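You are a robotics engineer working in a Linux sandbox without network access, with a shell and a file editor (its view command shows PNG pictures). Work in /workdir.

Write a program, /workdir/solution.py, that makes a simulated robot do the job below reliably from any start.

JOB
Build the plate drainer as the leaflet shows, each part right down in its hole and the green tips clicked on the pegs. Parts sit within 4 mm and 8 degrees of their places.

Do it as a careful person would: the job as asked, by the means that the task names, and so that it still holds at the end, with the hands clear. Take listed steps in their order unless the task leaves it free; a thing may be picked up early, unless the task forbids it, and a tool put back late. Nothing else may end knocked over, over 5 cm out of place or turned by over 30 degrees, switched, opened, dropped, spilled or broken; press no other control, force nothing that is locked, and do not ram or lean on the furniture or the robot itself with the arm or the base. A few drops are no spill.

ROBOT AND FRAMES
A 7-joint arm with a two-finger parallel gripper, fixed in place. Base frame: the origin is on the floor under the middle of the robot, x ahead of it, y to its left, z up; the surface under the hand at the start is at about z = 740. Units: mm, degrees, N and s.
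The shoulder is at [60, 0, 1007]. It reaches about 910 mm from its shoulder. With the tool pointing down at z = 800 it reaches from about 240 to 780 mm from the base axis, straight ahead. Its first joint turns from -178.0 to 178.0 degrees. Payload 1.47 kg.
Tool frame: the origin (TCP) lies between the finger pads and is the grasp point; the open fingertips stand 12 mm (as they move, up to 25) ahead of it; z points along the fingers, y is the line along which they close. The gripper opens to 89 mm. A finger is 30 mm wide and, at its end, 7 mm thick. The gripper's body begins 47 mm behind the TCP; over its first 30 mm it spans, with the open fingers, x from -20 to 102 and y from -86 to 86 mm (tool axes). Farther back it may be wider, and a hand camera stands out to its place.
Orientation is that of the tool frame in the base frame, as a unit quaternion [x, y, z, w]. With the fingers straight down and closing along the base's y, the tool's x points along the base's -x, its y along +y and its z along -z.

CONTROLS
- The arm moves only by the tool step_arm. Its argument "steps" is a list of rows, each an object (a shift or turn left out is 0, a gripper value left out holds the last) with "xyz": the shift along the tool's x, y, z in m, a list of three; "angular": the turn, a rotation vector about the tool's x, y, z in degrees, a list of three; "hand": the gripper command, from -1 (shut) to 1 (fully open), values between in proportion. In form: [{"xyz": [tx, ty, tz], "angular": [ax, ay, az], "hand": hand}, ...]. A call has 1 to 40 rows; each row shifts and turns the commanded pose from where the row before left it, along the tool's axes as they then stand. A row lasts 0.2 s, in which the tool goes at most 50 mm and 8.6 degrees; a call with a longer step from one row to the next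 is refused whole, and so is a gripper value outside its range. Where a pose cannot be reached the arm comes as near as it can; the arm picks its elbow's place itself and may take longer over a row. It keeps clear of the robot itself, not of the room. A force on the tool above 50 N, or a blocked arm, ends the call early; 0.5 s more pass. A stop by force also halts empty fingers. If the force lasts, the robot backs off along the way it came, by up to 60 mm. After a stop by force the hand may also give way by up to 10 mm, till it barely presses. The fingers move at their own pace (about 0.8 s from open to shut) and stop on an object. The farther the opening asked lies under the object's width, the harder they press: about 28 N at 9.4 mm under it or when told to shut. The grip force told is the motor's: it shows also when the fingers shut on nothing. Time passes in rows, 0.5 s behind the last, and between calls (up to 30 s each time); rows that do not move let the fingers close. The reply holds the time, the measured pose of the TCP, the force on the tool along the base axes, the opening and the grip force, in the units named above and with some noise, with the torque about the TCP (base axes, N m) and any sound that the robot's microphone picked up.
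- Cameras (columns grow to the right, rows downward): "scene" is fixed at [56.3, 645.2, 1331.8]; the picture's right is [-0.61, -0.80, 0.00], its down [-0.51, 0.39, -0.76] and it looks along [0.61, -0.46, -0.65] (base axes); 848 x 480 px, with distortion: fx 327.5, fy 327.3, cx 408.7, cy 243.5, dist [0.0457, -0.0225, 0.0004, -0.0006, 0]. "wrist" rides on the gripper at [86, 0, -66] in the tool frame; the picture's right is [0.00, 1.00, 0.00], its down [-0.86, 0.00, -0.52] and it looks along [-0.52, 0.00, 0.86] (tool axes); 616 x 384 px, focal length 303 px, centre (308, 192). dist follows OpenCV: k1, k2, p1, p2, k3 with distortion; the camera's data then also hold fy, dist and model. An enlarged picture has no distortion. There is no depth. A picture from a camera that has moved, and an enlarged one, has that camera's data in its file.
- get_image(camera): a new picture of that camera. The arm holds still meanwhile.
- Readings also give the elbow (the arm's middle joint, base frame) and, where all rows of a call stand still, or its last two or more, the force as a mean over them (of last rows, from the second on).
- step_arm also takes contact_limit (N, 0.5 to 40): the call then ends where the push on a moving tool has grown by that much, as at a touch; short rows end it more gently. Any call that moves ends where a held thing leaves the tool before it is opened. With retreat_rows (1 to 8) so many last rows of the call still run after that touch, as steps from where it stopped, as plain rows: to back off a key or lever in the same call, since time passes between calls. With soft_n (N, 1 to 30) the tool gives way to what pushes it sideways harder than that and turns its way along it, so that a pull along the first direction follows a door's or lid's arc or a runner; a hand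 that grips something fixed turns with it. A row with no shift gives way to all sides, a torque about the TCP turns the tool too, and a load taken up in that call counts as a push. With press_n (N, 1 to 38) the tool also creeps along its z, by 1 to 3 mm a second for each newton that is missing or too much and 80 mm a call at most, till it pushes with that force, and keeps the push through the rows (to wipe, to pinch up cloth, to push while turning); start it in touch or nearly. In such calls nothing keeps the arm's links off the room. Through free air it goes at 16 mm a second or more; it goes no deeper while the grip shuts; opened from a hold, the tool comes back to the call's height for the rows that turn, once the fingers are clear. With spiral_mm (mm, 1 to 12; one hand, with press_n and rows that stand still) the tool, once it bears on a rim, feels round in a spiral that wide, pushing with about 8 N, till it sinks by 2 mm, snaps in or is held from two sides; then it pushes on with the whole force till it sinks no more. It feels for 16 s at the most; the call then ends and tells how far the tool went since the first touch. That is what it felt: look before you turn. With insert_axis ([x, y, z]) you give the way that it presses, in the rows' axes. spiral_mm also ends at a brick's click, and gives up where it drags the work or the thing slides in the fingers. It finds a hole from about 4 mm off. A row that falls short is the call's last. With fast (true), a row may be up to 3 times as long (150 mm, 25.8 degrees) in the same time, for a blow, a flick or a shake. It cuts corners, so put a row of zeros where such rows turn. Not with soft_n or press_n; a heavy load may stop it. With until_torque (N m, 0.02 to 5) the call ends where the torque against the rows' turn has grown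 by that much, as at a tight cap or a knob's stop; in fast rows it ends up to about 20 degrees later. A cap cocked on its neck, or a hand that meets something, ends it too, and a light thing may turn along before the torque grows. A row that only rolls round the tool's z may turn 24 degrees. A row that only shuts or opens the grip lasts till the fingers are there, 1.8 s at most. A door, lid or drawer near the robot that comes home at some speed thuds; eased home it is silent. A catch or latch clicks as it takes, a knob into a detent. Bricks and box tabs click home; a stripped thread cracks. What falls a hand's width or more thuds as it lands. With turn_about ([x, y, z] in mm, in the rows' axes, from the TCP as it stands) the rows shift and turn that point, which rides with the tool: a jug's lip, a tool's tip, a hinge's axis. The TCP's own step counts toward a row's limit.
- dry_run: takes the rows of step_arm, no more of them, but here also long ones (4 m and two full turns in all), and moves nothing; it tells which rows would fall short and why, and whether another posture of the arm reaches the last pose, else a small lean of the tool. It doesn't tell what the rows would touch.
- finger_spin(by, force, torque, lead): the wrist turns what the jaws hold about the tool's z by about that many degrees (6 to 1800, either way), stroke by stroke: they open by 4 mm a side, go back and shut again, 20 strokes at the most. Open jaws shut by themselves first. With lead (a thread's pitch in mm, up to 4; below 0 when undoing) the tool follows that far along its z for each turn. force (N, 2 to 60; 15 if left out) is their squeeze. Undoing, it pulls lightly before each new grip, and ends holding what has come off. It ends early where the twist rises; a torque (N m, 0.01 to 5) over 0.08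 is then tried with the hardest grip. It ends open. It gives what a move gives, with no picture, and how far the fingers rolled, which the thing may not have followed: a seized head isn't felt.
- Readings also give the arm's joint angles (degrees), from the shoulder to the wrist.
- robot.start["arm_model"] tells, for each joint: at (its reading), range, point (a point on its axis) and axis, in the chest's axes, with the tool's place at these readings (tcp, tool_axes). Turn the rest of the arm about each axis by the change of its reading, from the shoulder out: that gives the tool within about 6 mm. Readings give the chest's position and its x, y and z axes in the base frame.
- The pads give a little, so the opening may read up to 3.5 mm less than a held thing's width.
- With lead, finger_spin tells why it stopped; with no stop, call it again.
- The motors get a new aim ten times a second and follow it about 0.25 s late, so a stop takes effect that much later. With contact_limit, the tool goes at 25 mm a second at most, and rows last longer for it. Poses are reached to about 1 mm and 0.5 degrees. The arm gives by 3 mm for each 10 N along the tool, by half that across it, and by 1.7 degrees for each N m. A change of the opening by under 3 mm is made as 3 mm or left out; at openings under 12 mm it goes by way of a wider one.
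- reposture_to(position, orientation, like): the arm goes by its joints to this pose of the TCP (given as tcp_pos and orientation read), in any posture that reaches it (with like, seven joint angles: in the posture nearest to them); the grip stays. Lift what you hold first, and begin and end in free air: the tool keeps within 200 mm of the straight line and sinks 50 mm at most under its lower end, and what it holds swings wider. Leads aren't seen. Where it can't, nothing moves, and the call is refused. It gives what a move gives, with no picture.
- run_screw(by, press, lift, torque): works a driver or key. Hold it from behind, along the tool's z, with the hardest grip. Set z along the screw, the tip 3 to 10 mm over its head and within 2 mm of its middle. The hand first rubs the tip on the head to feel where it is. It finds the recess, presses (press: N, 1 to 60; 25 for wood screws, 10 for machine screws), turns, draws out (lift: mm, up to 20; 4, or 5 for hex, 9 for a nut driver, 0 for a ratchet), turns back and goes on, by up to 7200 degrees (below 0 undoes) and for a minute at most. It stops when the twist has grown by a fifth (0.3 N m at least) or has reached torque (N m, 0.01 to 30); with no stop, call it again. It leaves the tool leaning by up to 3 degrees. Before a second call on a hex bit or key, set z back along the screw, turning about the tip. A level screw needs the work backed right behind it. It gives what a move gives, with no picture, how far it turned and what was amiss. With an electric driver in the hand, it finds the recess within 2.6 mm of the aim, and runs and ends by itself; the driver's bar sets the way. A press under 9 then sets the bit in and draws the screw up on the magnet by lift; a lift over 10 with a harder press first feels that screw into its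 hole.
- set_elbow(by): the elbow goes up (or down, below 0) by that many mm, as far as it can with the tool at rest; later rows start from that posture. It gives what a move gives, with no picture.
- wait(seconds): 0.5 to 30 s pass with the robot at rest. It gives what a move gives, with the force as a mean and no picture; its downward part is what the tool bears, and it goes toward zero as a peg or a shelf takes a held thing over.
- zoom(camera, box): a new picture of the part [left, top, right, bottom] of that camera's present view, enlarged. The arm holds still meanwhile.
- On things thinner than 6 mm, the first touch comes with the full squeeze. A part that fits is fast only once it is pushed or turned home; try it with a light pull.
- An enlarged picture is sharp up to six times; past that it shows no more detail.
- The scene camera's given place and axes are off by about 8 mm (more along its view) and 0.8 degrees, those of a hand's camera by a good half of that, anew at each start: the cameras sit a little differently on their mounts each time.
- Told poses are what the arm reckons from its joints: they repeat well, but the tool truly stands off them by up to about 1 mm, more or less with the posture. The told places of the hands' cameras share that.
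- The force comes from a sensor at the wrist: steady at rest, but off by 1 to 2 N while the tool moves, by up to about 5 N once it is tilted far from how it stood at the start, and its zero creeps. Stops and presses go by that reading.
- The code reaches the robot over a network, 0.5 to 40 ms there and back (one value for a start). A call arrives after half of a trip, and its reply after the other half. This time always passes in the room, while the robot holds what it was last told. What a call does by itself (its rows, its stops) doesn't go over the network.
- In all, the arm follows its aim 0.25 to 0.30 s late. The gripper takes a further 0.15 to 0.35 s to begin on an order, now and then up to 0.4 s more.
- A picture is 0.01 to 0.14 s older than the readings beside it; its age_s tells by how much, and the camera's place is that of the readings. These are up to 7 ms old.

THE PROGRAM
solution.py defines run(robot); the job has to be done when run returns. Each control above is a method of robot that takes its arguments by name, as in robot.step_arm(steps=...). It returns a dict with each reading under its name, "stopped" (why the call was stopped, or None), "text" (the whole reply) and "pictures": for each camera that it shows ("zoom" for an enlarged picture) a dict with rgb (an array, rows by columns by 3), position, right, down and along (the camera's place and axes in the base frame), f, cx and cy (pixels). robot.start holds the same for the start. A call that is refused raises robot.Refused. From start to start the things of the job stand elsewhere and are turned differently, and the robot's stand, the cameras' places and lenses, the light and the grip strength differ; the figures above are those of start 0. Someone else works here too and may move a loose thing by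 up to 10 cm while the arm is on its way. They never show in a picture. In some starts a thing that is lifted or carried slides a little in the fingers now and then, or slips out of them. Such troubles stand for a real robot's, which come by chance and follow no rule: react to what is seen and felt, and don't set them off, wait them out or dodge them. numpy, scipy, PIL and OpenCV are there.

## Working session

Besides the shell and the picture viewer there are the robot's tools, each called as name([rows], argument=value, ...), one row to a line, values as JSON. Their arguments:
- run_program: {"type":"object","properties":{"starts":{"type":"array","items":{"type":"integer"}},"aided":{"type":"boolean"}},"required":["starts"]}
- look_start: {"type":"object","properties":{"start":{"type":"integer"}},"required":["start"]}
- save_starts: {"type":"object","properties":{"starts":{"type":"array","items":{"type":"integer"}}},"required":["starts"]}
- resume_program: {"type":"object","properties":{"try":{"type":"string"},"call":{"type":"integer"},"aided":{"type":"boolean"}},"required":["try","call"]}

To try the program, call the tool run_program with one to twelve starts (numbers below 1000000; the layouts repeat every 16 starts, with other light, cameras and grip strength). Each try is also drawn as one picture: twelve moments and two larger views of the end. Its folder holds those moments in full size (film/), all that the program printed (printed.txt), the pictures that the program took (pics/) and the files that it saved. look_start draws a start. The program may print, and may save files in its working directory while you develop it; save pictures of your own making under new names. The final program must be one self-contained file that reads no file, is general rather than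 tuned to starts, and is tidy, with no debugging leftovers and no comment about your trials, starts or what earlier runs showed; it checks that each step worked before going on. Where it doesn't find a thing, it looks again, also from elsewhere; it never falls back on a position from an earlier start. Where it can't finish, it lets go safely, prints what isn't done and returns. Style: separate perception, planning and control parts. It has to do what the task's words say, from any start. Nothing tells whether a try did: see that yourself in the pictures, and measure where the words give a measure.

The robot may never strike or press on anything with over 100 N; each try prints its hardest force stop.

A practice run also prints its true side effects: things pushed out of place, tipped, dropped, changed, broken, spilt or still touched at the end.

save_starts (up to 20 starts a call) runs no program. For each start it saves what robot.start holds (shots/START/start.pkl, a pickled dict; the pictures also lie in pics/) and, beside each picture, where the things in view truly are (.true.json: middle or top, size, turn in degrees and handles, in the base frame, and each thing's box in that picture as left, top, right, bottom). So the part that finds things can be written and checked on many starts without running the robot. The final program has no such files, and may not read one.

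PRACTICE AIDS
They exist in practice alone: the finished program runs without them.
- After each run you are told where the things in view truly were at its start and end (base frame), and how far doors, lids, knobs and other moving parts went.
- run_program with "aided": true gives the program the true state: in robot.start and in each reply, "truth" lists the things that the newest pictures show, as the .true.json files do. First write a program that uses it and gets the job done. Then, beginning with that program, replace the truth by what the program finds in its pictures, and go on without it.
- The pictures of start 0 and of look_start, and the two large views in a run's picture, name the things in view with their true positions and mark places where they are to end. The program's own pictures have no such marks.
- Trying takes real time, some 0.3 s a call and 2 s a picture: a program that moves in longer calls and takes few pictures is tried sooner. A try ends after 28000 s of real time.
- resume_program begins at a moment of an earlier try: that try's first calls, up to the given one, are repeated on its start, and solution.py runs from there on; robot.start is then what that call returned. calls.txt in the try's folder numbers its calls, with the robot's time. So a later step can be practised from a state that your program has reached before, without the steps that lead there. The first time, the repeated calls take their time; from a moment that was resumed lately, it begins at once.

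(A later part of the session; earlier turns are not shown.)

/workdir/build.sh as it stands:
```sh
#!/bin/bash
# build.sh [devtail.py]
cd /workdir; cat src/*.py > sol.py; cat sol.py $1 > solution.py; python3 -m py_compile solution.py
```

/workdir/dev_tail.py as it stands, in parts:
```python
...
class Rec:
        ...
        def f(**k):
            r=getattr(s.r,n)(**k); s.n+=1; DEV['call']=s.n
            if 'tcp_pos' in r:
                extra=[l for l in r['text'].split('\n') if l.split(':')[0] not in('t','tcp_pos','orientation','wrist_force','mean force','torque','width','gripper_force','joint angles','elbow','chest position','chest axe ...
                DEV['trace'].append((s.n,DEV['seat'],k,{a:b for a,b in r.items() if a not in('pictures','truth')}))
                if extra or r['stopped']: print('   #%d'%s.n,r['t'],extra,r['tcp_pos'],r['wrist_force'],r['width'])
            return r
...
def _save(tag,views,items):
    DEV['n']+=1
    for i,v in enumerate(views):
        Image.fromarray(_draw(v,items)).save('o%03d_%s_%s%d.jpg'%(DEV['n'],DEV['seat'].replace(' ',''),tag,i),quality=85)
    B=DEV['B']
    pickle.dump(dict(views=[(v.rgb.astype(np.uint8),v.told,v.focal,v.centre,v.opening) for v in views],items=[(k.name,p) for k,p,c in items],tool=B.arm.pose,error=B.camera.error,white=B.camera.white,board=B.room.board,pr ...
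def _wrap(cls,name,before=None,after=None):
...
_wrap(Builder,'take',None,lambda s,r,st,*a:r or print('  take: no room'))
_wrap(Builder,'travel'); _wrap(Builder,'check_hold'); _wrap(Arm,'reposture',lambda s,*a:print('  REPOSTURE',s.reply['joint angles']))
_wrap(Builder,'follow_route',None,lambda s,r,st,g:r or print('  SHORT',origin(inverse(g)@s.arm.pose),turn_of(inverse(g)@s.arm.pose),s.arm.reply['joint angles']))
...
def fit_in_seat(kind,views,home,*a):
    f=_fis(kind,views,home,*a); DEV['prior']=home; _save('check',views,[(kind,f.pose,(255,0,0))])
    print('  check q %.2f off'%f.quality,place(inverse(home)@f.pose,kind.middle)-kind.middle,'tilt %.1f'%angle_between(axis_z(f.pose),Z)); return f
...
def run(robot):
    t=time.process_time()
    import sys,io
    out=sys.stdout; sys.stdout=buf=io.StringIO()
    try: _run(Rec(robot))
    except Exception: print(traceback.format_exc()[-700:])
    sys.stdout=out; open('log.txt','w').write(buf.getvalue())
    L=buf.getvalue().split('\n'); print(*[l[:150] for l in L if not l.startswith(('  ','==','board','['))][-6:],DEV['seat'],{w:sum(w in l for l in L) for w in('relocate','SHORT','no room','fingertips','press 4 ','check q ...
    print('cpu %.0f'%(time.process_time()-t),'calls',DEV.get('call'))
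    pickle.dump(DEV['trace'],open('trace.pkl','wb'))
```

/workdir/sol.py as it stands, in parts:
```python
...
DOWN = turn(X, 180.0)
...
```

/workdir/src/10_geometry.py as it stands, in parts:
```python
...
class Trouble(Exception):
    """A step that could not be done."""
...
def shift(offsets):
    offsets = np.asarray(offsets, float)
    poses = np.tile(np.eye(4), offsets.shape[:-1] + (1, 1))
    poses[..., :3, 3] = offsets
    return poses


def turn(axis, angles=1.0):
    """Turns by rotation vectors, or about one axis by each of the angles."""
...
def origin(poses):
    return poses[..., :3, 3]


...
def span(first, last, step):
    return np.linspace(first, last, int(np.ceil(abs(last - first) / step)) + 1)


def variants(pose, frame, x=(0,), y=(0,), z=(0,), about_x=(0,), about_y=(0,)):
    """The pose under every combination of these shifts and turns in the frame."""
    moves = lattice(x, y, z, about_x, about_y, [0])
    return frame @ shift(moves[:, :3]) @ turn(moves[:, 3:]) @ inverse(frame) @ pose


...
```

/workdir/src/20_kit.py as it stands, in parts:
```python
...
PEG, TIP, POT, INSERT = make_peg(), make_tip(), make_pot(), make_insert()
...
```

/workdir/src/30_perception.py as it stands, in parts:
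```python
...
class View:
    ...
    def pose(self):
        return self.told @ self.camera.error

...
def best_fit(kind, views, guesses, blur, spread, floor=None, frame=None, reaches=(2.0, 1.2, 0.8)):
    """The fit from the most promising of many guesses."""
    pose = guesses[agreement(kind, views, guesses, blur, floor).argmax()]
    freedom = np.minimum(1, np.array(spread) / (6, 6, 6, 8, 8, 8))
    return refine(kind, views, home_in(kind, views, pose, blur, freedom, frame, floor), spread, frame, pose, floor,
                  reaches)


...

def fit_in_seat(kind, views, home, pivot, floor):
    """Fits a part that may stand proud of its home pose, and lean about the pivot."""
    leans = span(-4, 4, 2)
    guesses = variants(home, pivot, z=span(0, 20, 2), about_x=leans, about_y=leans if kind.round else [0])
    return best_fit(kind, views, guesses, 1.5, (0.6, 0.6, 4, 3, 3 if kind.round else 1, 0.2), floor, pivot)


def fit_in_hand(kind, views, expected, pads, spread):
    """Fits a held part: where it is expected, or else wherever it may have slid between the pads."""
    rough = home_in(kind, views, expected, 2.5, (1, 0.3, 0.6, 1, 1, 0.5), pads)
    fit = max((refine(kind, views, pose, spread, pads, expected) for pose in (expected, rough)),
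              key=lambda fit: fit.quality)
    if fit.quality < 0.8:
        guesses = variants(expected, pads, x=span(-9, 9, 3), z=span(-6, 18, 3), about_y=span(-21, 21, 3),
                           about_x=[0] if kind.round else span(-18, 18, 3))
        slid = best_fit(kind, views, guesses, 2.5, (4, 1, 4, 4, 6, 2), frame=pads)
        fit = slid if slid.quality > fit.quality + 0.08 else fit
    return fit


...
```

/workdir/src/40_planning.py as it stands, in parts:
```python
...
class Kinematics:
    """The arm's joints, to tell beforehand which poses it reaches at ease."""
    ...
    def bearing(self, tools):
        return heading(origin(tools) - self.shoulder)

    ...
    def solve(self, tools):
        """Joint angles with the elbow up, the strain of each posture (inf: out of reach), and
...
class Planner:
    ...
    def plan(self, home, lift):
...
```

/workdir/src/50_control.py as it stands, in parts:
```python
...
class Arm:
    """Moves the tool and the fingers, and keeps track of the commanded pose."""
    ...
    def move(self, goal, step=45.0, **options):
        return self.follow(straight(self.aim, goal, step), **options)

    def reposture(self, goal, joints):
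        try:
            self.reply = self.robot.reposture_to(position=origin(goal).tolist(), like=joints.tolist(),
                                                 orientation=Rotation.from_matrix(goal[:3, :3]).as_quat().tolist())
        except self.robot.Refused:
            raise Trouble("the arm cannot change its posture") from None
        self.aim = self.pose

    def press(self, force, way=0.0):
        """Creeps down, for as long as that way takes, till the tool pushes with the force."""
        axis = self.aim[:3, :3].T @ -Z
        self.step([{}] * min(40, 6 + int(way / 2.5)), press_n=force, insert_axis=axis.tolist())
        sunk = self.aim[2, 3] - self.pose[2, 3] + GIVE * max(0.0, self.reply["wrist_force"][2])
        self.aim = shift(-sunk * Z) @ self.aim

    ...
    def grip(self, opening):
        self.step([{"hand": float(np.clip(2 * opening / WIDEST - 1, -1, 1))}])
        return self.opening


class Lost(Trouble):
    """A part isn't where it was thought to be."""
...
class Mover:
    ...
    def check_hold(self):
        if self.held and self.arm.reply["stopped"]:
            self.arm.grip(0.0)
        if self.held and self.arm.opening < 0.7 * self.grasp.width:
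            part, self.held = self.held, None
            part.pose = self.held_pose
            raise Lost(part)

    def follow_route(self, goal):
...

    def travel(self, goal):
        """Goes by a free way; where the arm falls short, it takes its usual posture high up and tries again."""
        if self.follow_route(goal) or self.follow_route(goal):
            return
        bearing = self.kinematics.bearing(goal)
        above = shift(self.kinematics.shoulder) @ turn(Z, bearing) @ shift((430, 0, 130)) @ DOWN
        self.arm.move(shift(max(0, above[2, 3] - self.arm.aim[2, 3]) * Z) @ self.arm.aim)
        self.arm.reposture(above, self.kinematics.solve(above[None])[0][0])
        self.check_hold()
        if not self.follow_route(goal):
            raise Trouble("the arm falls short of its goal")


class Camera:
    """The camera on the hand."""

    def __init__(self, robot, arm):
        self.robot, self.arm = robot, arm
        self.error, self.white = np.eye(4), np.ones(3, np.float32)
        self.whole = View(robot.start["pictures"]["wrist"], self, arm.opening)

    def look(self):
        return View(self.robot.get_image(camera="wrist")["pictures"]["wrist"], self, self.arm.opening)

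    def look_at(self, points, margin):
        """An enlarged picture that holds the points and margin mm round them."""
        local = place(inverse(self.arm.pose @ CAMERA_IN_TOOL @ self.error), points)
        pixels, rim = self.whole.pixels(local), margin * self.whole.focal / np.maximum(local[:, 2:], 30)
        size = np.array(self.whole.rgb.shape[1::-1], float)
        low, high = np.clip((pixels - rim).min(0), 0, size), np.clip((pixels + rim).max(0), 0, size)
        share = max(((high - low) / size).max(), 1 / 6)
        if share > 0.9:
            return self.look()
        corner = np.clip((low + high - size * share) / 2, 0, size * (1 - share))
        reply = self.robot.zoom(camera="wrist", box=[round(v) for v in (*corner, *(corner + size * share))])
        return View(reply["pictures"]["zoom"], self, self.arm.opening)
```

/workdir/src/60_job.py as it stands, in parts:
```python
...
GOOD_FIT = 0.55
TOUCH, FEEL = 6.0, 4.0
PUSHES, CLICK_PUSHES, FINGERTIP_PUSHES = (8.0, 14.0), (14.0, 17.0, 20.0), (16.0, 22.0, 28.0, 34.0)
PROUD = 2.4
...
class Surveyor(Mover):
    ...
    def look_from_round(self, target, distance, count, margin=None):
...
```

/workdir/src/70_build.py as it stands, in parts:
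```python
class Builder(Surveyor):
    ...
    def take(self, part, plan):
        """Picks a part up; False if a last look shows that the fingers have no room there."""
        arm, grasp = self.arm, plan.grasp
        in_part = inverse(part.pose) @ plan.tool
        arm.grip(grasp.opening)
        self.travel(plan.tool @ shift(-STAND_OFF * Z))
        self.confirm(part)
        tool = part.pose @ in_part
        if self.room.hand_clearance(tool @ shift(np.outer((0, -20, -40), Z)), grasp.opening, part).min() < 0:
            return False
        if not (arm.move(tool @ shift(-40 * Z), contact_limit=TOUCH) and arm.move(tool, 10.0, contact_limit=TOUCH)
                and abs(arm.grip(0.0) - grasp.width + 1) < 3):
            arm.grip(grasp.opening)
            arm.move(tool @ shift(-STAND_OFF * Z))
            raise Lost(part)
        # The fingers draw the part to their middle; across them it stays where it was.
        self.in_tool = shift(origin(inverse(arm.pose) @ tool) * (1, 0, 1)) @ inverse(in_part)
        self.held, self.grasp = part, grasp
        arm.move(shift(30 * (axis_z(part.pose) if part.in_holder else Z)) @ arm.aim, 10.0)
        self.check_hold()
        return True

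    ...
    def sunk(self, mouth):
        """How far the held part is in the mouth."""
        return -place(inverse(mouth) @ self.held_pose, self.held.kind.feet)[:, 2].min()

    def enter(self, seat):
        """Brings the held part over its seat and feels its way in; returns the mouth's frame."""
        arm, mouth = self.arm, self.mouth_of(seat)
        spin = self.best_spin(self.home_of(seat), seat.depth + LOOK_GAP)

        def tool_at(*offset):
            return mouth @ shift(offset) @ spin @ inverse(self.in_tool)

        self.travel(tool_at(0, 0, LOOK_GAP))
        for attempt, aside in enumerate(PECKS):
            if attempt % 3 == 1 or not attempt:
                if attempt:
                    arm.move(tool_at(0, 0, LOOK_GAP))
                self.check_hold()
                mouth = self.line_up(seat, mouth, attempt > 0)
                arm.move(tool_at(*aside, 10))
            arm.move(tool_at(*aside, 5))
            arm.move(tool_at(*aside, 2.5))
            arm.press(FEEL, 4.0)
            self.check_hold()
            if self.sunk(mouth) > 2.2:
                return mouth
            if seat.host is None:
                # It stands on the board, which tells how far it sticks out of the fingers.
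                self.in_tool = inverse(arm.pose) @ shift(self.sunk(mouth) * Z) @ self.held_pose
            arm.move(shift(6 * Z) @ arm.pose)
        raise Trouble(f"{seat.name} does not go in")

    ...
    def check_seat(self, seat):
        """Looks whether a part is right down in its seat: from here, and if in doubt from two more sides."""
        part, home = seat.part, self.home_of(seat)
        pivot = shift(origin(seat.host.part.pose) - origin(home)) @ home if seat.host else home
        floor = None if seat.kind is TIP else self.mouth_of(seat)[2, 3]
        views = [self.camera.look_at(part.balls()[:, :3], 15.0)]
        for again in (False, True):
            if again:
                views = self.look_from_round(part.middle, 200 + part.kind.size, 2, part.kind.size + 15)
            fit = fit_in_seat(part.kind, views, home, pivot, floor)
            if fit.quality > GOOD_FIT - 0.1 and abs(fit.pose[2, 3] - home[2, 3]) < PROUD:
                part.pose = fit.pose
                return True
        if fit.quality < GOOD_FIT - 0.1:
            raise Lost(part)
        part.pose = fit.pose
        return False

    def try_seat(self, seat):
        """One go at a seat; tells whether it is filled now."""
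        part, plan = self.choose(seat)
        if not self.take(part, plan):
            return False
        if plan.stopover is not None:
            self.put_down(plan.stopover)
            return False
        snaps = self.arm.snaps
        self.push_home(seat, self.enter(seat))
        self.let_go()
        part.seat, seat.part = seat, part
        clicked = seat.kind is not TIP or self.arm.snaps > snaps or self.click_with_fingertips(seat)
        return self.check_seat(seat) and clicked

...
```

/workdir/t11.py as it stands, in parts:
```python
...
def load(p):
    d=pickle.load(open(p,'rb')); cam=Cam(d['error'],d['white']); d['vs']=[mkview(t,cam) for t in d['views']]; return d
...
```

```bash
cd /workdir && sed -n '/== tip 1/,$p' runs/014_start0/log.txt | cut -c1-200 | grep -v "^  press 8\|mouth" | head -90; echo; sed -n '/== tip 1/,$p' runs/014_start8/log.txt | cut -c1-200 | head -36
```

```text
== tip 1 t 168.8 # 107
  plan 2.7 lean 29 twist 11 grasp 25 stop None cpu 1.2
  confirm q 0.59 moved [-0.97  0.26 -0.03] tilt 1.0
  inhand q 0.85 foot [-1.33  1.28  0.28] rot [-2.23 -3.45  0.79] w 16.8
  press 4 #120 from [[-0.0, 0.2, 2.5]] to [[-0.5, -0.2, -3.1]] F [-0.2, -0.1, 3.4] dt 2.0
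  press 14 #121 from [[-0.5, -0.2, -3.1]] to [[2.3, 1.0, -8.6]] F [0.1, -0.3, 13.7] dt 2.4
   #122 195.9 ['heard: snap'] [572.2, 267.0, 892.9] [0.3, -0.3, 16.5] 18.8
  press 17 #122 from [[2.3, 1.0, -8.6]] to [[3.2, 1.0, -12.7]] F [0.3, -0.3, 16.5] dt 2.2
  check q 0.95 off [-0.54  3.35  2.11] tilt 1.7
== tip 2 t 200.9 # 126
  plan 2.4 lean 16 twist 29 grasp 15 stop None cpu 1.3
  confirm q 0.73 moved [-0.75 -0.09  0.04] tilt 1.0
  inhand q 0.80 foot [-0.72 -0.58 -0.06] rot [ 2.04 -2.29 -0.27] w 16.8
  press 4 #139 from [[0.1, 0.7, 3.2]] to [[0.6, -0.1, -3.3]] F [-0.2, -0.1, 3.2] dt 2.0
  press 14 #140 from [[0.6, -0.1, -3.3]] to [[2.5, 0.6, -8.3]] F [-0.4, 0.0, 13.5] dt 2.4
   #141 226.2 ['heard: snap'] [567.4, 185.2, 892.1] [-0.1, 0.0, 16.2] 18.8
  press 17 #141 from [[2.5, 0.6, -8.3]] to [[4.0, 0.6, -12.9]] F [-0.1, 0.0, 16.2] dt 2.2
  check q 0.90 off [1.27 0.06 2.01] tilt 0.6
== tip 3 t 231.2 # 145
  plan 0.2 lean 0 twist -30 grasp 0 stop None cpu 0.3
  confirm q 0.99 moved [-0.78 -0.35 -0.02] tilt 0.5
  inhand q 0.51 foot [-1.98  0.89  0.37] rot [-2.7  -2.66  0.01] w 16.8
  press 4 #159 from [[0.1, 0.2, 2.1]] to [[0.8, 0.3, -3.4]] F [-0.1, 0.1, 3.7] dt 2.0
  press 14 #160 from [[0.8, 0.3, -3.4]] to [[3.1, 1.6, -8.1]] F [-0.1, 0.1, 13.4] dt 2.4
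   #161 257.5 ['heard: snap'] [571.5, 108.0, 891.4] [-0.2, 0.3, 16.7] 18.8
  press 17 #161 from [[3.1, 1.6, -8.1]] to [[3.8, 1.5, -12.7]] F [-0.2, 0.3, 16.7] dt 2.2
  check q 0.91 off [-0.22 -2.16  2.97] tilt 1.0
  check q 0.91 off [ 0.12 -1.59  1.46] tilt 0.5
== tip 4 t 267.1 # 169
  inspect [-204.6 -424.2  -26.3] [-1.   -0.02 -0.01]
  plan 4.0 lean 15 twist 51 grasp 29 stop None cpu 1.1
  confirm q 0.99 moved [ 0.06 -0.62 -0.02] tilt 90.5
  inhand q 0.86 foot [-1.48 -0.05  1.35] rot [-0.05 -0.54  0.2 ] w 15.9
  press 4 #188 from [[0.3, 0.4, 3.1]] to [[0.3, -0.2, -2.9]] F [0.0, -0.1, 4.1] dt 2.0
   #189 301.8 ['heard: snap'] [575.3, 2.7, 874.7] [-0.2, -0.2, 7.4] 18.4
  press 14 #189 from [[0.3, -0.2, -2.9]] to [[0.3, 0.6, -11.3]] F [-0.2, -0.2, 7.4] dt 2.4
  check q 0.78 off [-1.05  2.12  1.24] tilt 1.4
== hoop 1 t 306.6 # 193
  plan 0.0 lean 16 twist -42 grasp 1 stop None cpu 0.2
  confirm q 0.83 moved [-0.29  3.78 -0.43] tilt 8.8
  inhand q 0.88 foot [-1.79 -1.21  0.11] rot [ 0.53 -1.11  0.05] w 5.6
  press 4 #209 from [[0.2, 0.6, 2.2], [0.2, 0.2, 2.2]] to [[-0.2, -0.7, -9.1], [-0.2, -0.8, -9.2]] F [-1.5, 0.1, -0.6] dt 2.0
  check q 0.81 off [ 0.55  3.39 -0.51] tilt 3.7
== hoop 2 t 335.8 # 214
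  plan 0.1 lean 16 twist -47 grasp 1 stop None cpu 0.2
  confirm q 0.82 moved [-0.4   3.77 -0.59] tilt 9.1
   #222 346.9 ['out of reach, approached as far as the arm can: row 1 (row 1: joint 1 at its end (1 is at the shoulder); short by 36.0 mm and 0.0 degrees)'] [491.5, 472.5, 903.3] [0.1, 0.5, -0.9] 5.6
  SHORT [  30.7  -198.56   90.38] [-8.98  0.37  0.1 ] [175.2, -69.6, -92.6, 84.4, -67.6, 78.6, 78.9]
   #223 348.0 ['out of reach, approached as far as the arm can: row 1 (row 1: joint 1 at its end (1 is at the shoulder); short by 20.0 mm and 0.0 degrees)'] [493.0, 471.5, 913.4] [0.2, 0.1, -0.9] 5.6
  SHORT [  32.2  -201.07   80.55] [-8.98  0.39  0.21] [175.3, -68.9, -92.1, 83.5, -66.9, 79.5, 78.5]
   #224 348.8 ['out of reach, approached as far as the arm can: row 1 (row 1: joint 1 at its end (1 is at the shoulder); short by 33.0 mm and 0.0 degrees)'] [493.8, 470.3, 925.7] [0.0, -0.1, -0.9] 5.6
  REPOSTURE [175.5, -66.2, -93.3, 82.8, -64.0, 79.0, 78.0]
   ! reposture Trouble('the arm cannot change its posture')
   ! travel Trouble('the arm cannot change its posture')
   ! fill Trouble('the arm cannot change its posture')
   ! fill Trouble('the arm cannot change its posture')
.enter(seat))
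                         ~~~~~~~~~~^^^^^^
  File "solution.py", line 1605, in enter
    self.travel(tool_at(0, 0, LOOK_GAP))
    ~~~~~~~~~~~^^^^^^^^^^^^^^^^^^^^^^^^^
  File "solution.py", line 1737, in g
    try: r=f(s,*a,**k)
           ~^^^^^^^^^^
  File "solution.py", line 1293, in travel
    self.arm.reposture(above, self.kinematics.solve(above[None])[0][0])
    ~~~~~~~~~~~~~~~~~~^^^^^^^^^^^^^^^^^^^^^^^^^^^^^^^^^^^^^^^^^^^^^^^^^
  File "solution.py", line 1737, in g
    try: r=f(s,*a,**k)
           ~^^^^^^^^^^
  File "solution.py", line 1228, in reposture
    raise Trouble("the arm cannot change its posture") from None
<run_path>.Trouble: the arm cannot change its posture


== tip 1 t 184.5 # 115
  plan 0.1 lean 1 twist 55 grasp 0 stop None cpu 0.2
  confirm q 0.99 moved [-0.61 -0.06 -0.22] tilt 0.4
  inhand q 0.82 foot [-0.56 -0.22  0.53] rot [ 0.08 -2.59  0.01] w 17.2
  mouth q 0.90 [-2.18  0.51  0.01] tilt 1.6
  press 4 #128 from [[-0.1, 0.7, 2.6]] to [[1.4, 0.3, 2.0]] F [0.0, 0.2, 4.0] dt 2.0
  inhand q 0.97 foot [ 0.67 -0.04  0.01] rot [0.06 2.71 0.01] w 18.9
  mouth q 0.91 [ 1.09 -0.53  0.07] tilt 1.2
  press 4 #135 from [[-0.0, -0.0, 1.6]] to [[0.9, 0.4, -0.8]] F [-0.1, 0.5, 3.8] dt 2.0
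  press 4 #139 from [[0.3, -0.1, 1.9]] to [[0.7, 0.0, -1.0]] F [-0.1, 0.3, 4.1] dt 1.9
  press 4 #143 from [[0.4, -0.1, 2.2]] to [[0.6, 0.2, -1.1]] F [-0.2, 0.4, 3.9] dt 2.0
  inhand q 1.00 foot [-0.5   0.04 -0.  ] rot [-0.19  0.63  0.  ] w 18.9
  mouth q 0.89 [-0.11 -0.19  0.05] tilt 1.3
  press 4 #150 from [[0.6, -0.2, 2.4]] to [[1.7, 0.5, -1.1]] F [-0.2, 0.5, 3.8] dt 1.9
  press 4 #154 from [[-0.8, 0.7, 1.6]] to [[0.4, 1.0, -1.4]] F [-0.1, 0.0, 3.8] dt 2.0
  press 4 #158 from [[-0.0, -0.2, 3.0]] to [[0.3, 0.2, -0.7]] F [-0.3, 0.1, 3.5] dt 1.9
  inhand q 1.00 foot [ 0.69 -0.13 -0.  ] rot [-0.03 -0.41  0.01] w 18.9
  mouth q 0.88 [0.04 0.21 0.06] tilt 1.2
  press 4 #165 from [[1.2, 0.7, 2.2]] to [[2.3, 0.4, -0.8]] F [-0.4, 0.0, 3.8] dt 2.0
  press 4 #169 from [[1.0, 1.4, 2.4]] to [[0.9, 0.9, -0.3]] F [-0.5, 0.3, 2.5] dt 1.9
  press 4 #173 from [[-0.4, 0.8, 2.5]] to [[-0.1, 1.6, 2.1]] F [0.0, 0.1, 4.3] dt 2.0
  inhand q 0.99 foot [-0.29  0.02 -0.02] rot [ 0.11  1.58 -0.01] w 18.9
  mouth q 0.88 [ 0.58 -0.17  0.05] tilt 1.0
  press 4 #180 from [[-1.2, 0.4, 2.6]] to [[-0.5, 0.0, 2.1]] F [0.2, 0.2, 3.9] dt 1.9
  press 4 #184 from [[-0.6, -1.2, 2.2]] to [[-0.3, -0.6, -1.2]] F [-0.5, 0.2, 3.7] dt 2.0
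  press 4 #188 from [[0.4, -1.1, 2.6]] to [[1.1, -1.0, -1.4]] F [-0.4, 0.0, 3.4] dt 1.9
   ! fill Trouble('tip 1 does not go in')
   ! fill Trouble('tip 1 does not go in')
File "solution.py", line 1703, in run
    Builder(robot).build()
    ~~~~~~~~~~~~~~~~~~~~^^
  File "solution.py", line 1698, in build
    self.fill(seat)
    ~~~~~~~~~^^^^^^
  File "solution.py", line 1737, in g
    try: r=f(s,*a,**k)
```

```bash
cd /workdir && head -2 runs/014_start8/log.txt; head -2 runs/014_start0/log.txt; grep "check q\|press 8" runs/014_start8/log.txt runs/014_start0/log.txt | cut -c1-150 | head -16; python3 - <<'E'
import pickle,numpy as np
tr=pickle.load(open('/workdir/runs/014_start0/trace.pkl','rb'))
last=None
for n,seat,k,r in tr:
    J=np.array(r['joint angles'])
    if last is None or abs(J[2]-last[2])>14 or abs(J[0]-last[0])>25:
        print(n,seat,np.round(r['tcp_pos']),J.round(),np.round(r['elbow'])); last=J
E
```

```text
board [393.26 455.97 775.87] 45.04 cam [-1.01  2.46 -4.45] [-0.14 -0.1  -0.01] {}
[('ins', 137, -348, 35, 0), ('pot', 109, -254, 22, 0), ('tip', -162, -346, -14, 0), ('tip', -114, -197, -14, 1), ('tip', -107, -269, -14, 0), ('tip', -83, -398, -14, 0)]
board [500.65 145.57 776.06] 0.05 cam [-3.65  2.08 10.8 ] [-0.44 -0.13 -0.21] {}
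[('ins', 65, -375, 34, 0), ('pot', 226, -372, -7, 90), ('tip', -204, -425, -27, 89), ('tip', -132, -371, -15, 0), ('tip', -196, -308, -25, 1), ('tip', -198, -212, -25, 1)]
runs/014_start8/log.txt:  press 8 #48 from [[0.5, -0.9, -12.3]] to [[1.8, -0.6, -17.9]] F [-0.3, -1.3, 8.9] dt 2.1
runs/014_start8/log.txt:  check q 0.97 off [-0.74  0.18 -2.13] tilt 0.7
runs/014_start8/log.txt:  press 8 #69 from [[-0.5, -0.2, -12.1]] to [[1.3, -0.1, -17.8]] F [-0.7, -1.3, 8.0] dt 2.2
runs/014_start8/log.txt:  check q 0.97 off [-0.41  0.63 -0.35] tilt 0.6
runs/014_start8/log.txt:  press 8 #90 from [[-0.2, -0.0, -7.6]] to [[1.0, -0.4, -18.0]] F [-1.1, -1.3, 7.9] dt 2.5
runs/014_start8/log.txt:  check q 0.97 off [-0.2   0.82  0.01] tilt 0.5
runs/014_start8/log.txt:  press 8 #111 from [[-0.2, 0.3, -11.8]] to [[1.3, -0.2, -17.3]] F [-0.5, -0.5, 7.7] dt 2.2
runs/014_start8/log.txt:  check q 0.96 off [-0.17  0.65  0.46] tilt 0.5
runs/014_start0/log.txt:  press 8 #40 from [[0.2, 0.1, -9.3]] to [[1.3, 1.0, -18.6]] F [-1.5, 0.1, 8.1] dt 2.4
runs/014_start0/log.txt:  check q 0.97 off [ 0.31  0.59 -0.09] tilt 0.4
runs/014_start0/log.txt:  press 8 #61 from [[0.2, 0.3, -9.1]] to [[0.5, 0.4, -18.6]] F [-1.3, 0.1, 7.2] dt 2.4
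runs/014_start0/log.txt:  check q 0.97 off [0.13 0.41 0.03] tilt 0.4
runs/014_start0/log.txt:  press 8 #82 from [[0.5, -0.1, -2.9]] to [[1.2, 0.1, -18.1]] F [-1.6, 0.1, 7.8] dt 3.0
runs/014_start0/log.txt:  check q 0.96 off [ 0.26  0.64 -0.38] tilt 0.6
runs/014_start0/log.txt:  press 8 #103 from [[0.1, -0.1, -8.9]] to [[0.8, 0.2, -19.4]] F [-3.3, 0.0, 8.3] dt 2.4
runs/014_start0/log.txt:  check q 0.94 off [-0.05  0.57 -0.2 ] tilt 0.5
1 survey [ 439.  111. 1029.] [  82.  -31.  -53.  122.  -25.   78. -142.] [  85. -128. 1275.]
8 survey [441. 146. 951.] [ 143.   42. -123.  146.   44.   46.  -13.] [ -54.  141. 1243.]
10 survey [ 515.  122. 1092.] [ 101.   32. -106.   99.   27.   87.   44.] [  83.  151. 1262.]
12 survey [ 481. -230. 1062.] [ 56.  16. -94. 101.  16.  81.  59.] [ 146.   34. 1290.]
14 survey [ 544. -155. 1062.] [ 37.  11. -61.  94.  10.  81. -45.] [ 152.   13. 1290.]
16 survey [ 469.  -48. 1037.] [ 54. -23. -44. 122. -32.  78. -80.] [  43.  -86. 1292.]
18 survey [ 438.  474. 1062.] [  69.   31.  -28.   62.   14.   90. -116.] [ 152.  169. 1234.]
20 survey [ 518.  408. 1061.] [ 74.  43. -63.  58.  38.  97.  84.] [ 166.  197. 1204.]
22 survey [ 467.  330. 1037.] [116.  26. -96. 106.  41.  72. 110.] [  52.  134. 1273.]
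25 peg 1 [444. -80. 932.] [ 108.   23. -124.  135.   22.   60.   83.] [  75.   96. 1289.]
32 peg 1 [569. 266. 922.] [ 72.  34. -56.  94.  30.  68.  84.] [ 161.  164. 1234.]
46 peg 2 [ 446. -136.  932.] [ 101.   17. -123.  132.   17.   58.   93.] [  93.   65. 1296.]
53 peg 2 [ 569.  186. 1012.] [ 73.  25. -66.  93.  23.  78.  95.] [ 147.  123. 1264.]
67 peg 3 [ 447. -190.  934.] [  89.   11. -118.  128.   12.   58.   88.] [ 107.   33. 1299.]
74 peg 3 [ 568.  107. 1012.] [ 74.  21. -72.  99.  21.  76.  87.] [ 142.  100. 1275.]
88 peg 4 [ 446. -247.  933.] [ 61. -22. -87. 122. -26.  62.   3.] [  53. -121. 1279.]
91 peg 4 [ 445. -247.  864.] [  73.  -25. -102.  127.  -32.   52.    6.] [  70. -143. 1268.]
94 peg 4 [ 445. -247. 1013.] [ 54. -23. -76. 113. -23.  74.   1.] [  40. -112. 1282.]
95 peg 4 [ 570.   26. 1012.] [ 57.  12. -60. 101.  11.  73. 100.] [ 146.   50. 1288.]
115 tip 1 [569. 270. 929.] [ 56.  41. -28.  71.  -8.  88. -57.] [ 208.  174. 1198.]
128 tip 2 [ 319. -164.  842.] [ 31. -15. -59. 146. -21.  60.  -7.] [  41.  -64. 1297.]
134 tip 2 [565. 186. 928.] [ 46.  32. -36.  84.  18.  85.  -7.] [ 214.  117. 1233.]
147 tip 3 [ 368. -225.  852.] [ 30. -15. -66. 144. -20.  44.  45.] [  36.  -69. 1295.]
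152 tip 3 [ 368. -226.  812.] [ 48.  -4. -85. 147.  -8.  33.  36.] [  89.  -46. 1300.]
153 tip 3 [ 368. -226.  902.] [ 25. -23. -58. 140. -25.  54.  50.] [  -4.  -79. 1287.]
154 tip 3 [570. 105. 928.] [ 46.  14. -38. 109.  10.  60.  95.] [ 161.   60. 1281.]
168 tip 3 [ 597.  108. 1000.] [ 26.  30. -23.  71.  12.  96.   4.] [ 240.   63. 1235.]
170 tip 4 [ 294. -274.  882.] [  4. -22. -53. 146. -23.  51.  28.] [ -19.  -47. 1290.]
175 tip 4 [ 274. -279.  838.] [  8. -39. -75. 156. -42.  35. -31.] [-103.  -75. 1245.]
178 tip 4 [ 293. -280.  770.] [  36.  -27. -104.  156.  -44.   17.  -28.] [ -26. -126. 1262.]
180 tip 4 [ 293. -279.  801.] [ 23. -30. -89. 156. -42.  24. -30.] [ -53. -105. 1262.]
181 tip 4 [ 293. -278.  921.] [  6. -46. -59. 149. -35.  51. -28.] [-125.  -63. 1231.]
182 tip 4 [575.   6. 919.] [ 121.  -60. -126.   84.   21.   91.   62.] [ 236. -207. 1128.]
196 hoop 1 [491. 374. 939.] [ 161.  -27. -116.  108.  -16.   49.   49.] [ 220.   -6. 1258.]
203 hoop 1 [460. 285. 960.] [119. -30. -82. 124. -18.  49.  45.] [ 173.  -97. 1264.]
210 hoop 1 [461. 286. 878.] [131. -30. -98. 131. -23.  35.  46.] [ 199.  -82. 1257.]
213 hoop 1 [458. 261. 944.] [113. -30. -80. 129. -19.  46.  44.] [ 162. -107. 1265.]
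216 hoop 2 [491. 438. 938.] [ 172.  -38. -117.   97.  -27.   54.   59.] [ 262.   19. 1225.]
219 hoop 2 [491. 468. 870.] [ 175.  -63. -103.   88.  -60.   68.   77.] [ 331.   28. 1128.]
```

```bash
cd /workdir && cat > dev_x.py <<'E'

np.set_printoptions(precision=0,suppress=True,linewidth=170)
import pickle
def run(robot):
    st=pickle.load(open('/workdir/runs/014_start0/state_hoop2.pkl','rb'))
    K=Kinematics(st['start']); arm=Arm(robot)
    def show(t): print(t,arm.reply['t'],origin(arm.pose),np.array(arm.reply['joint angles']),np.array(arm.reply['elbow']),arm.reply['stopped'])
    def rep(goal):
        J=K.solve(goal[None])[0][0]
        try: arm.reply=robot.reposture_to(position=origin(goal).tolist(),like=J.tolist(),orientation=Rotation.from_matrix(goal[:3,:3]).as_quat().tolist()); arm.aim=arm.pose; show('rep ok'); return True
        except robot.Refused as e: print('refused',J,e)
    show('start')
    for r in (430,380):
        above=shift(K.shoulder)@turn(Z,K.bearing(arm.aim))@shift((r,0,60))@DOWN
        arm.move(shift((above[2,3]-arm.aim[2,3])*Z)@arm.aim); arm.move(above); show('above'); print(K.solve(above[None])[0][0])
        if rep(above): break
        arm.reply=robot.set_elbow(by=200); show('elbow')
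        if rep(above): break
    for g in ((445,-248,1000,-90),(568,265,1000,90),(300,-200,900,40),(490,558,1000,-40),(568,25,1000,100)):
        goal=shift(g[:3])@turn(Z,g[3])@DOWN
        arm.move(goal); show('mv')
        arm.reply=robot.set_elbow(by=200); show('  elbow')
E
./build.sh dev_x.py
```

```text
(no output)
```

resume_program(try="014_start0", call=214)

```text
start 0: the program ran to its end; ended at 366 s after 13 calls; force stops 0; side effects: none; picture: runs/015_start0/film.png
truly, at the start (base frame, mm): tall plate hoop middle [490.0, 558.0, 804.0], turned -90.0 degrees; tall plate hoop middle [490.0, 492.0, 804.0], turned -90.0 degrees; tall plate hoop middle [490.0, 459.0, 804.0], turned -90.0 degrees; tall plate hoop middle [490.0, 393.0, 804.0], turned -90.0 degrees; low saucer hoop middle [490.0, 522.0, 788.0], turned -90.0 degrees; low saucer hoop middle [490.0, 423.0, 788.0], turned -90.0 degrees; low saucer hoop middle [490.0, 357.0, 788.0], turned -90.0 degrees; glass peg middle [445.0, -80.0, 807.0], turned -90.0 degrees; glass peg middle [445.0, -136.0, 807.0], turned -90.0 degrees; glass peg middle [445.0, -192.0, 807.0], turned -90.0 degrees; glass peg middle [445.0, -248.0, 807.0], turned -90.0 degrees; cutlery pot middle [726.0, -227.0, 768.0], turned 90.0 degrees; pot drain insert middle [565.0, -230.0, 809.0], turned 33.0 degrees; peg tip middle [302.0, -67.0, 751.0], turned -9.0 degrees; peg tip middle [304.0, -163.0, 751.0], turned 109.0 degrees; peg tip middle [368.0, -226.0, 761.0], turned 91.0 degrees
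truly, at the end (base frame, mm): tall plate hoop middle [490.0, 562.0, 804.0], turned -90.0 degrees; tall plate hoop middle [490.0, 496.0, 804.0], turned -90.0 degrees; tall plate hoop middle [490.0, 463.0, 804.0], turned -90.0 degrees; tall plate hoop middle [461.0, 293.0, 812.0], turned -90.0 degrees; low saucer hoop middle [490.0, 522.0, 788.0], turned -90.0 degrees; low saucer hoop middle [490.0, 423.0, 788.0], turned -90.0 degrees; low saucer hoop middle [490.0, 357.0, 788.0], turned -90.0 degrees; glass peg middle [568.0, 266.0, 815.0], turned -52.0 degrees; glass peg middle [568.0, 185.0, 815.0], turned -54.0 degrees; glass peg middle [568.0, 105.0, 815.0], turned -56.0 degrees; glass peg middle [568.0, 25.0, 815.0], turned -179.0 degrees; cutlery pot middle [726.0, -227.0, 768.0], turned 90.0 degrees; pot drain insert middle [565.0, -230.0, 809.0], turned 33.0 degrees; peg tip middle [568.0, 265.0, 872.0], turned 83.0 degrees; peg tip middle [568.0, 185.0, 872.0], turned 128.0 degrees; peg tip middle [568.0, 105.0, 872.0], turned 73.0 degrees
start 335.8 [459. 261. 944.] [113. -30. -80. 129. -19.  46.  44.] [ 162. -107. 1265.] None
above 339.0 [ 420.  236. 1068.] [113. -29. -63. 110. -26.  85.  22.] [ 151.  -94. 1274.] None
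[ 33. -10.  -0. 111.  -0.  79.  -0.]
rep ok 341.4 [ 419.  235. 1067.] [ 33. -10.   0. 111.  -0.  79.   0.] [  62.    2. 1305.] None
mv 345.3 [ 443. -248.  998.] [ -7.  -4. -25. 116.  -2.  68.  59.] [  84.  -26. 1303.] None
  elbow 346.2 [ 444. -248.  999.] [ -7.  -4. -25. 116.  -2.  68.  59.] [  85.  -25. 1303.] None
mv 351.4 [530. 104. 999.] [-112.  -91.   53.  103.   82.  126.  175.] [ 210.  256. 1032.] None
  elbow 352.2 [530. 104. 999.] [-112.  -91.   53.  103.   82.  126.  175.] [ 210.  255. 1034.] None
mv 353.2 [524.  96. 997.] [-121. -101.   42.  105.   91.  139.  175.] [243. 234. 987.] None
  elbow 354.2 [524.  96. 997.] [-120. -100.   44.  105.   89.  137.  175.] [237. 239. 994.] None
mv 359.0 [ 493.  520. 1000.] [-122.  -74.   47.   19.  127.  119.   96.] [ 237.  209. 1123.] None
  elbow 360.0 [493. 521. 999.] [-122.  -74.   47.   19.  127.  119.   96.] [ 238.  208. 1123.] None
mv 364.7 [568.  25. 997.] [-139. -103.   37.   98.  103.  144. -143.] [303. 170. 980.] None
  elbow 366.3 [568.  25. 996.] [-111.  -58.   78.  100.   57.   96. -135.] [ 194.  209. 1171.] None
```

```bash
cd /workdir && cat > ed.py <<'E'
def sub(path,a,b,count=1):
    path='/workdir/'+path; s=open(path).read(); assert a in s,(path,a); open(path,'w').write(s.replace(a,b,count))
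def between(path,a,b,new):
    path='/workdir/'+path; s=open(path).read(); i=s.index(a); j=s.index(b,i+1) if b else len(s); open(path,'w').write(s[:i]+new+s[j:])
G,K,V,P,C,J,B,D='src/10_geometry.py','src/20_kit.py','src/30_perception.py','src/40_planning.py','src/50_control.py','src/60_job.py','src/70_build.py','dev_tail.py'
E
python3 - <<'E'
from ed import *
between(C,'    def reposture(','    def press(','''    def reposture(self, goal, joints):
        """Takes the posture nearest to these joint angles, if the arm can."""
        try:
            self.reply = self.robot.reposture_to(position=origin(goal).tolist(), like=joints.tolist(),
                                                 orientation=Rotation.from_matrix(goal[:3, :3]).as_quat().tolist())
        except self.robot.Refused:
            self.reply = self.robot.set_elbow(by=200)
        self.aim = self.pose

''')
between(C,'    def travel(','class Camera:','''    def straighten(self, allowed):
        """The upper arm winds round as the arm works. Past the allowed angle it is unwound, high over the table."""
        kinematics = self.kinematics
        if abs(self.arm.reply["joint angles"][2]) > allowed:
            above = shift(kinematics.shoulder) @ turn(Z, kinematics.bearing(self.arm.aim)) @ shift((430, 0, 80)) @ DOWN
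            if not self.follow_route(above):
                self.arm.move(shift((above[2, 3] - self.arm.aim[2, 3]) * Z) @ self.arm.aim)
            self.arm.reposture(above, kinematics.solve(above[None])[0][0])
            self.check_hold()

    def travel(self, goal):
        if self.held is None:
            self.straighten(75)
        if not self.follow_route(goal):
            self.straighten(0)
            if not self.follow_route(goal):
                raise Trouble("the arm falls short of its goal")


''')
sub(B,'''        arm.grip(grasp.opening)
        self.travel(plan.tool''','''        self.straighten(40)
        arm.grip(grasp.opening)
        self.travel(plan.tool''')
sub(B,'''            arm.press(FEEL, 4.0)
            self.check_hold()
            if self.sunk(mouth) > 2.2:''','''            arm.press(FIRM_FEEL if seat.kind is TIP else FEEL, 4.0)
            self.check_hold()
            if self.sunk(mouth) > 3.5:''')
sub(J,'TOUCH, FEEL = 6.0, 4.0','TOUCH, FEEL, FIRM_FEEL = 6.0, 4.0, 7.0')
between(V,'def fit_in_seat(','def fit_in_hand(','''def fit_in_seat(kind, views, home, pivot, floor, rise):
    """Fits a part that may lean about the pivot, and stand proud of its home pose by up to rise."""
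    leans = span(-4, 4, 2)
    guesses = variants(home, pivot, z=span(0, rise, 2), about_x=leans, about_y=leans if kind.round else [0])
    return best_fit(kind, views, guesses, 1.5, (0.6, 0.6, 0.05 + rise / 5, 3, 3 if kind.round else 1, 0.2), floor, pivot)


''')
between(B,'        for again in (False, True):','    def try_seat(','''        for again in (False, True):
            if again:
                views = self.look_from_round(part.middle, 200 + part.kind.size, 2, part.kind.size + 15)
            down, free = (fit_in_seat(part.kind, views, home, pivot, floor, rise) for rise in (0, 20))
            if down.quality > GOOD_FIT - 0.1 and (free.pose[2, 3] - home[2, 3] < PROUD
                                                  or down.quality > free.quality - 0.03):
                part.pose = down.pose
                return True
        if free.quality < GOOD_FIT - 0.1:
            raise Lost(part)
        part.pose = free.pose
        return False

''')
sub(D,"_wrap(Arm,'reposture',lambda s,*a:print('  REPOSTURE',s.reply['joint angles']))","_wrap(Arm,'reposture',lambda s,*a:s.reply['joint angles'],lambda s,r,st,*a:print('  reposture',st[:3],'->',s.reply['joint angles'][:3]))")
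sub(D,"_save('check',views,[(kind,f.pose,(255,0,0))])","a[-1] and _save('check',views,[(kind,f.pose,(255,0,0))])")
sub(D,"'press 4 ','check q','snap'","'press 4 ','press 7 ','check q','snap','reposture'")
sub(D,"print(traceback.format_exc()[-700:])","print(traceback.format_exc()[-1500:])")
E
./build.sh dev_tail.py
```

```text
(no output)
```

run_program(starts=[0,8,9,10])

```text
start 0: the program ran to its end; ended at 670 s after 440 calls; force stops 0; side effects: none; picture: runs/016_start0/film.png
truly, at the start (base frame, mm): tall plate hoop middle [490.0, 558.0, 804.0], turned -90.0 degrees; tall plate hoop middle [490.0, 492.0, 804.0], turned -90.0 degrees; tall plate hoop middle [490.0, 459.0, 804.0], turned -90.0 degrees; tall plate hoop middle [490.0, 393.0, 804.0], turned -90.0 degrees; low saucer hoop middle [490.0, 522.0, 788.0], turned -90.0 degrees; low saucer hoop middle [490.0, 423.0, 788.0], turned -90.0 degrees; low saucer hoop middle [490.0, 357.0, 788.0], turned -90.0 degrees; glass peg middle [445.0, -80.0, 807.0], turned -90.0 degrees; glass peg middle [445.0, -136.0, 807.0], turned -90.0 degrees; glass peg middle [445.0, -192.0, 807.0], turned -90.0 degrees; glass peg middle [445.0, -248.0, 807.0], turned -90.0 degrees; cutlery pot middle [726.0, -227.0, 768.0], turned 90.0 degrees; pot drain insert middle [565.0, -230.0, 809.0], turned 33.0 degrees; peg tip middle [302.0, -67.0, 751.0], turned -9.0 degrees; peg tip middle [304.0, -163.0, 751.0], turned 109.0 degrees; peg tip middle [368.0, -226.0, 761.0], turned 91.0 degrees
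truly, at the end (base frame, mm): tall plate hoop middle [461.0, 203.0, 812.0], turned -90.0 degrees; tall plate hoop middle [461.0, 230.0, 812.0], turned -90.0 degrees; tall plate hoop middle [460.0, 260.0, 812.0], turned -90.0 degrees; tall plate hoop middle [460.0, 288.0, 812.0], turned -90.0 degrees; low saucer hoop middle [461.0, 111.0, 796.0], turned -90.0 degrees; low saucer hoop middle [464.0, 139.0, 814.0], turned -92.0 degrees; low saucer hoop middle [461.0, 170.0, 796.0], turned 90.0 degrees; glass peg middle [568.0, 265.0, 815.0], turned -52.0 degrees; glass peg middle [568.0, 185.0, 815.0], turned -40.0 degrees; glass peg middle [568.0, 104.0, 815.0], turned -47.0 degrees; glass peg middle [568.0, 25.0, 815.0], turned 179.0 degrees; cutlery pot middle [461.0, 30.0, 805.0], turned 8.0 degrees; pot drain insert middle [460.0, 29.0, 821.0], turned -63.0 degrees; peg tip middle [568.0, 265.0, 872.0], turned 75.0 degrees; peg tip middle [568.0, 185.0, 872.0], turned 123.0 degrees; peg tip middle [568.0, 104.0, 872.0], turned -25.0 degrees
 insert {'press 4 ': 19, 'press 7 ': 4, 'check q': 36, 'snap': 4, 'reposture': 2}
cpu 56 calls 440

start 8: the program ran to its end; ended at 660 s after 450 calls; force stops 0; side effects: drainer insert is still touched; picture: runs/016_start8/film.png
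truly, at the start (base frame, mm): tall plate hoop middle [93.0, 741.0, 804.0], turned -45.0 degrees; tall plate hoop middle [140.0, 695.0, 804.0], turned -45.0 degrees; tall plate hoop middle [163.0, 671.0, 804.0], turned -45.0 degrees; tall plate hoop middle [210.0, 625.0, 804.0], turned -45.0 degrees; low saucer hoop middle [119.0, 716.0, 788.0], turned -45.0 degrees; low saucer hoop middle [189.0, 646.0, 788.0], turned -45.0 degrees; low saucer hoop middle [235.0, 599.0, 788.0], turned -45.0 degrees; glass peg middle [513.0, 258.0, 807.0], turned -45.0 degrees; glass peg middle [552.0, 218.0, 807.0], turned -45.0 degrees; glass peg middle [592.0, 179.0, 807.0], turned -45.0 degrees; glass peg middle [631.0, 139.0, 807.0], turned -45.0 degrees; cutlery pot middle [651.0, 354.0, 797.0], turned 13.0 degrees; pot drain insert middle [736.0, 306.0, 809.0], turned -1.0 degrees; peg tip middle [451.0, 236.0, 761.0], turned -35.0 degrees; peg tip middle [507.0, 190.0, 761.0], turned -63.0 degrees; peg tip middle [523.0, 97.0, 761.0], turned 73.0 degrees
truly, at the end (base frame, mm): tall plate hoop middle [326.0, 467.0, 812.0], turned -45.0 degrees; tall plate hoop middle [305.0, 488.0, 812.0], turned -45.0 degrees; tall plate hoop middle [285.0, 507.0, 812.0], turned -45.0 degrees; tall plate hoop middle [262.0, 530.0, 812.0], turned -45.0 degrees; low saucer hoop middle [389.0, 403.0, 796.0], turned -45.0 degrees; low saucer hoop middle [368.0, 424.0, 796.0], turned -45.0 degrees; low saucer hoop middle [346.0, 445.0, 796.0], turned 135.0 degrees; glass peg middle [356.0, 589.0, 815.0], turned -156.0 degrees; glass peg middle [412.0, 533.0, 815.0], turned -162.0 degrees; glass peg middle [468.0, 476.0, 815.0], turned -13.0 degrees; glass peg middle [525.0, 419.0,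 815.0], turned -15.0 degrees; cutlery pot middle [446.0, 347.0, 805.0], turned 174.0 degrees; pot drain insert middle [446.0, 347.0, 914.0], turned 14.0 degrees; peg tip middle [355.0, 589.0, 871.0], turned -78.0 degrees; peg tip middle [412.0, 533.0, 872.0], turned -64.0 degrees; peg tip middle [468.0, 476.0, 872.0], turned 87.0 degrees
Traceback (most recent call last): <run_path>.Trouble: insert does not go in   insert {'relocate': 2, 'press 4 ': 25, 'press 7 ': 4, 'check q': 32, 'snap': 4}
cpu 55 calls 450

start 9: the program ran to its end; ended at 556 s after 284 calls; force stops 0; side effects: none; picture: runs/016_start9/film.png
truly, at the start (base frame, mm): tall plate hoop middle [-13.0, 777.0, 804.0], turned -45.0 degrees; tall plate hoop middle [34.0, 730.0, 804.0], turned -45.0 degrees; tall plate hoop middle [57.0, 707.0, 804.0], turned -45.0 degrees; tall plate hoop middle [104.0, 660.0, 804.0], turned -45.0 degrees; low saucer hoop middle [13.0, 751.0, 788.0], turned -45.0 degrees; low saucer hoop middle [83.0, 681.0, 788.0], turned -45.0 degrees; low saucer hoop middle [129.0, 634.0, 788.0], turned -45.0 degrees; glass peg middle [407.0, 293.0, 807.0], turned -45.0 degrees; glass peg middle [446.0, 254.0, 807.0], turned -45.0 degrees; glass peg middle [486.0, 214.0, 807.0], turned -45.0 degrees; glass peg middle [525.0, 175.0, 807.0], turned -45.0 degrees; cutlery pot middle [527.0, 405.0, 797.0], turned -13.0 degrees; pot drain insert middle [580.0, 290.0, 809.0], turned -45.0 degrees; peg tip middle [274.0, 267.0, 761.0], turned -48.0 degrees; peg tip middle [327.0, 175.0, 751.0], turned 91.0 degrees; peg tip middle [450.0, 200.0, 761.0], turned -139.0 degrees
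truly, at the end (base frame, mm): tall plate hoop middle [-15.0, 779.0, 804.0], turned -45.0 degrees; tall plate hoop middle [31.0, 733.0, 804.0], turned -45.0 degrees; tall plate hoop middle [55.0, 709.0, 804.0], turned -45.0 degrees; tall plate hoop middle [156.0, 566.0, 812.0], turned -45.0 degrees; low saucer hoop middle [13.0, 751.0, 788.0], turned -45.0 degrees; low saucer hoop middle [83.0, 681.0, 788.0], turned -45.0 degrees; low saucer hoop middle [129.0, 634.0, 788.0], turned -45.0 degrees; glass peg middle [307.0, 568.0, 815.0], turned 76.0 degrees; glass peg middle [363.0, 511.0, 815.0], turned 67.0 degrees; glass peg middle [419.0, 455.0, 815.0], turned -11.0 degrees; cutlery pot middle [527.0, 405.0, 797.0], turned -13.0 degrees; pot drain insert middle [580.0, 290.0, 809.0], turned -45.0 degrees; peg tip middle [249.0, 625.0, 872.0], turned -176.0 degrees; peg tip middle [307.0, 568.0, 872.0], turned 45.0 degrees; peg tip middle [363.0, 511.0, 871.0], turned -167.0 degrees; peg tip middle [419.0, 455.0, 871.0], turned -116.0 degrees
t)) <run_path>.Trouble: no free way for the hand   hoop 2 {'relocate': 2, 'press 4 ': 5, 'press 7 ': 4, 'check q': 22, 'snap': 4}
cpu 200 calls 284

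start 10: the program ran to its end; ended at 683 s after 406 calls; force stops 0; side effects: none; picture: runs/016_start10/film.png
truly, at the start (base frame, mm): tall plate hoop middle [93.0, 741.0, 804.0], turned -45.0 degrees; tall plate hoop middle [140.0, 695.0, 804.0], turned -45.0 degrees; tall plate hoop middle [163.0, 671.0, 804.0], turned -45.0 degrees; tall plate hoop middle [210.0, 625.0, 804.0], turned -45.0 degrees; low saucer hoop middle [119.0, 716.0, 788.0], turned -45.0 degrees; low saucer hoop middle [189.0, 646.0, 788.0], turned -45.0 degrees; low saucer hoop middle [235.0, 599.0, 788.0], turned -45.0 degrees; glass peg middle [513.0, 258.0, 807.0], turned -45.0 degrees; glass peg middle [552.0, 218.0, 807.0], turned -45.0 degrees; glass peg middle [592.0, 179.0, 807.0], turned -45.0 degrees; glass peg middle [631.0, 139.0, 807.0], turned -45.0 degrees; cutlery pot middle [615.0, 325.0, 797.0], turned -45.0 degrees; pot drain insert middle [765.0, 445.0, 756.0], turned -46.0 degrees; peg tip middle [417.0, 197.0, 761.0], turned 140.0 degrees; peg tip middle [474.0, 116.0, 761.0], turned 119.0 degrees; peg tip middle [520.0, 87.0, 761.0], turned -166.0 degrees
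truly, at the end (base frame, mm): tall plate hoop middle [325.0, 466.0, 812.0], turned -45.0 degrees; tall plate hoop middle [304.0, 487.0, 812.0], turned -45.0 degrees; tall plate hoop middle [283.0, 510.0, 812.0], turned -45.0 degrees; tall plate hoop middle [262.0, 531.0, 812.0], turned -45.0 degrees; low saucer hoop middle [389.0, 403.0, 796.0], turned -45.0 degrees; low saucer hoop middle [368.0, 425.0, 796.0], turned -45.0 degrees; low saucer hoop middle [345.0, 447.0, 796.0], turned 135.0 degrees; glass peg middle [356.0, 589.0, 815.0], turned 112.0 degrees; glass peg middle [412.0, 532.0, 815.0], turned -62.0 degrees; glass peg middle [469.0, 476.0, 815.0], turned 91.0 degrees; glass peg middle [525.0, 419.0, 815.0], turned 75.0 degrees; cutlery pot middle [445.0, 346.0, 805.0], turned 64.0 degrees; pot drain insert middle [445.0, 345.0, 821.0], turned -1.0 degrees; peg tip middle [356.0, 589.0, 872.0], turned 171.0 degrees; peg tip middle [412.0, 532.0, 872.0], turned -61.0 degrees; peg tip middle [469.0, 476.0, 872.0], turned 14.0 degrees
 insert {'relocate': 2, 'press 4 ': 13, 'press 7 ': 4, 'check q': 34, 'snap': 4}
cpu 69 calls 406
```

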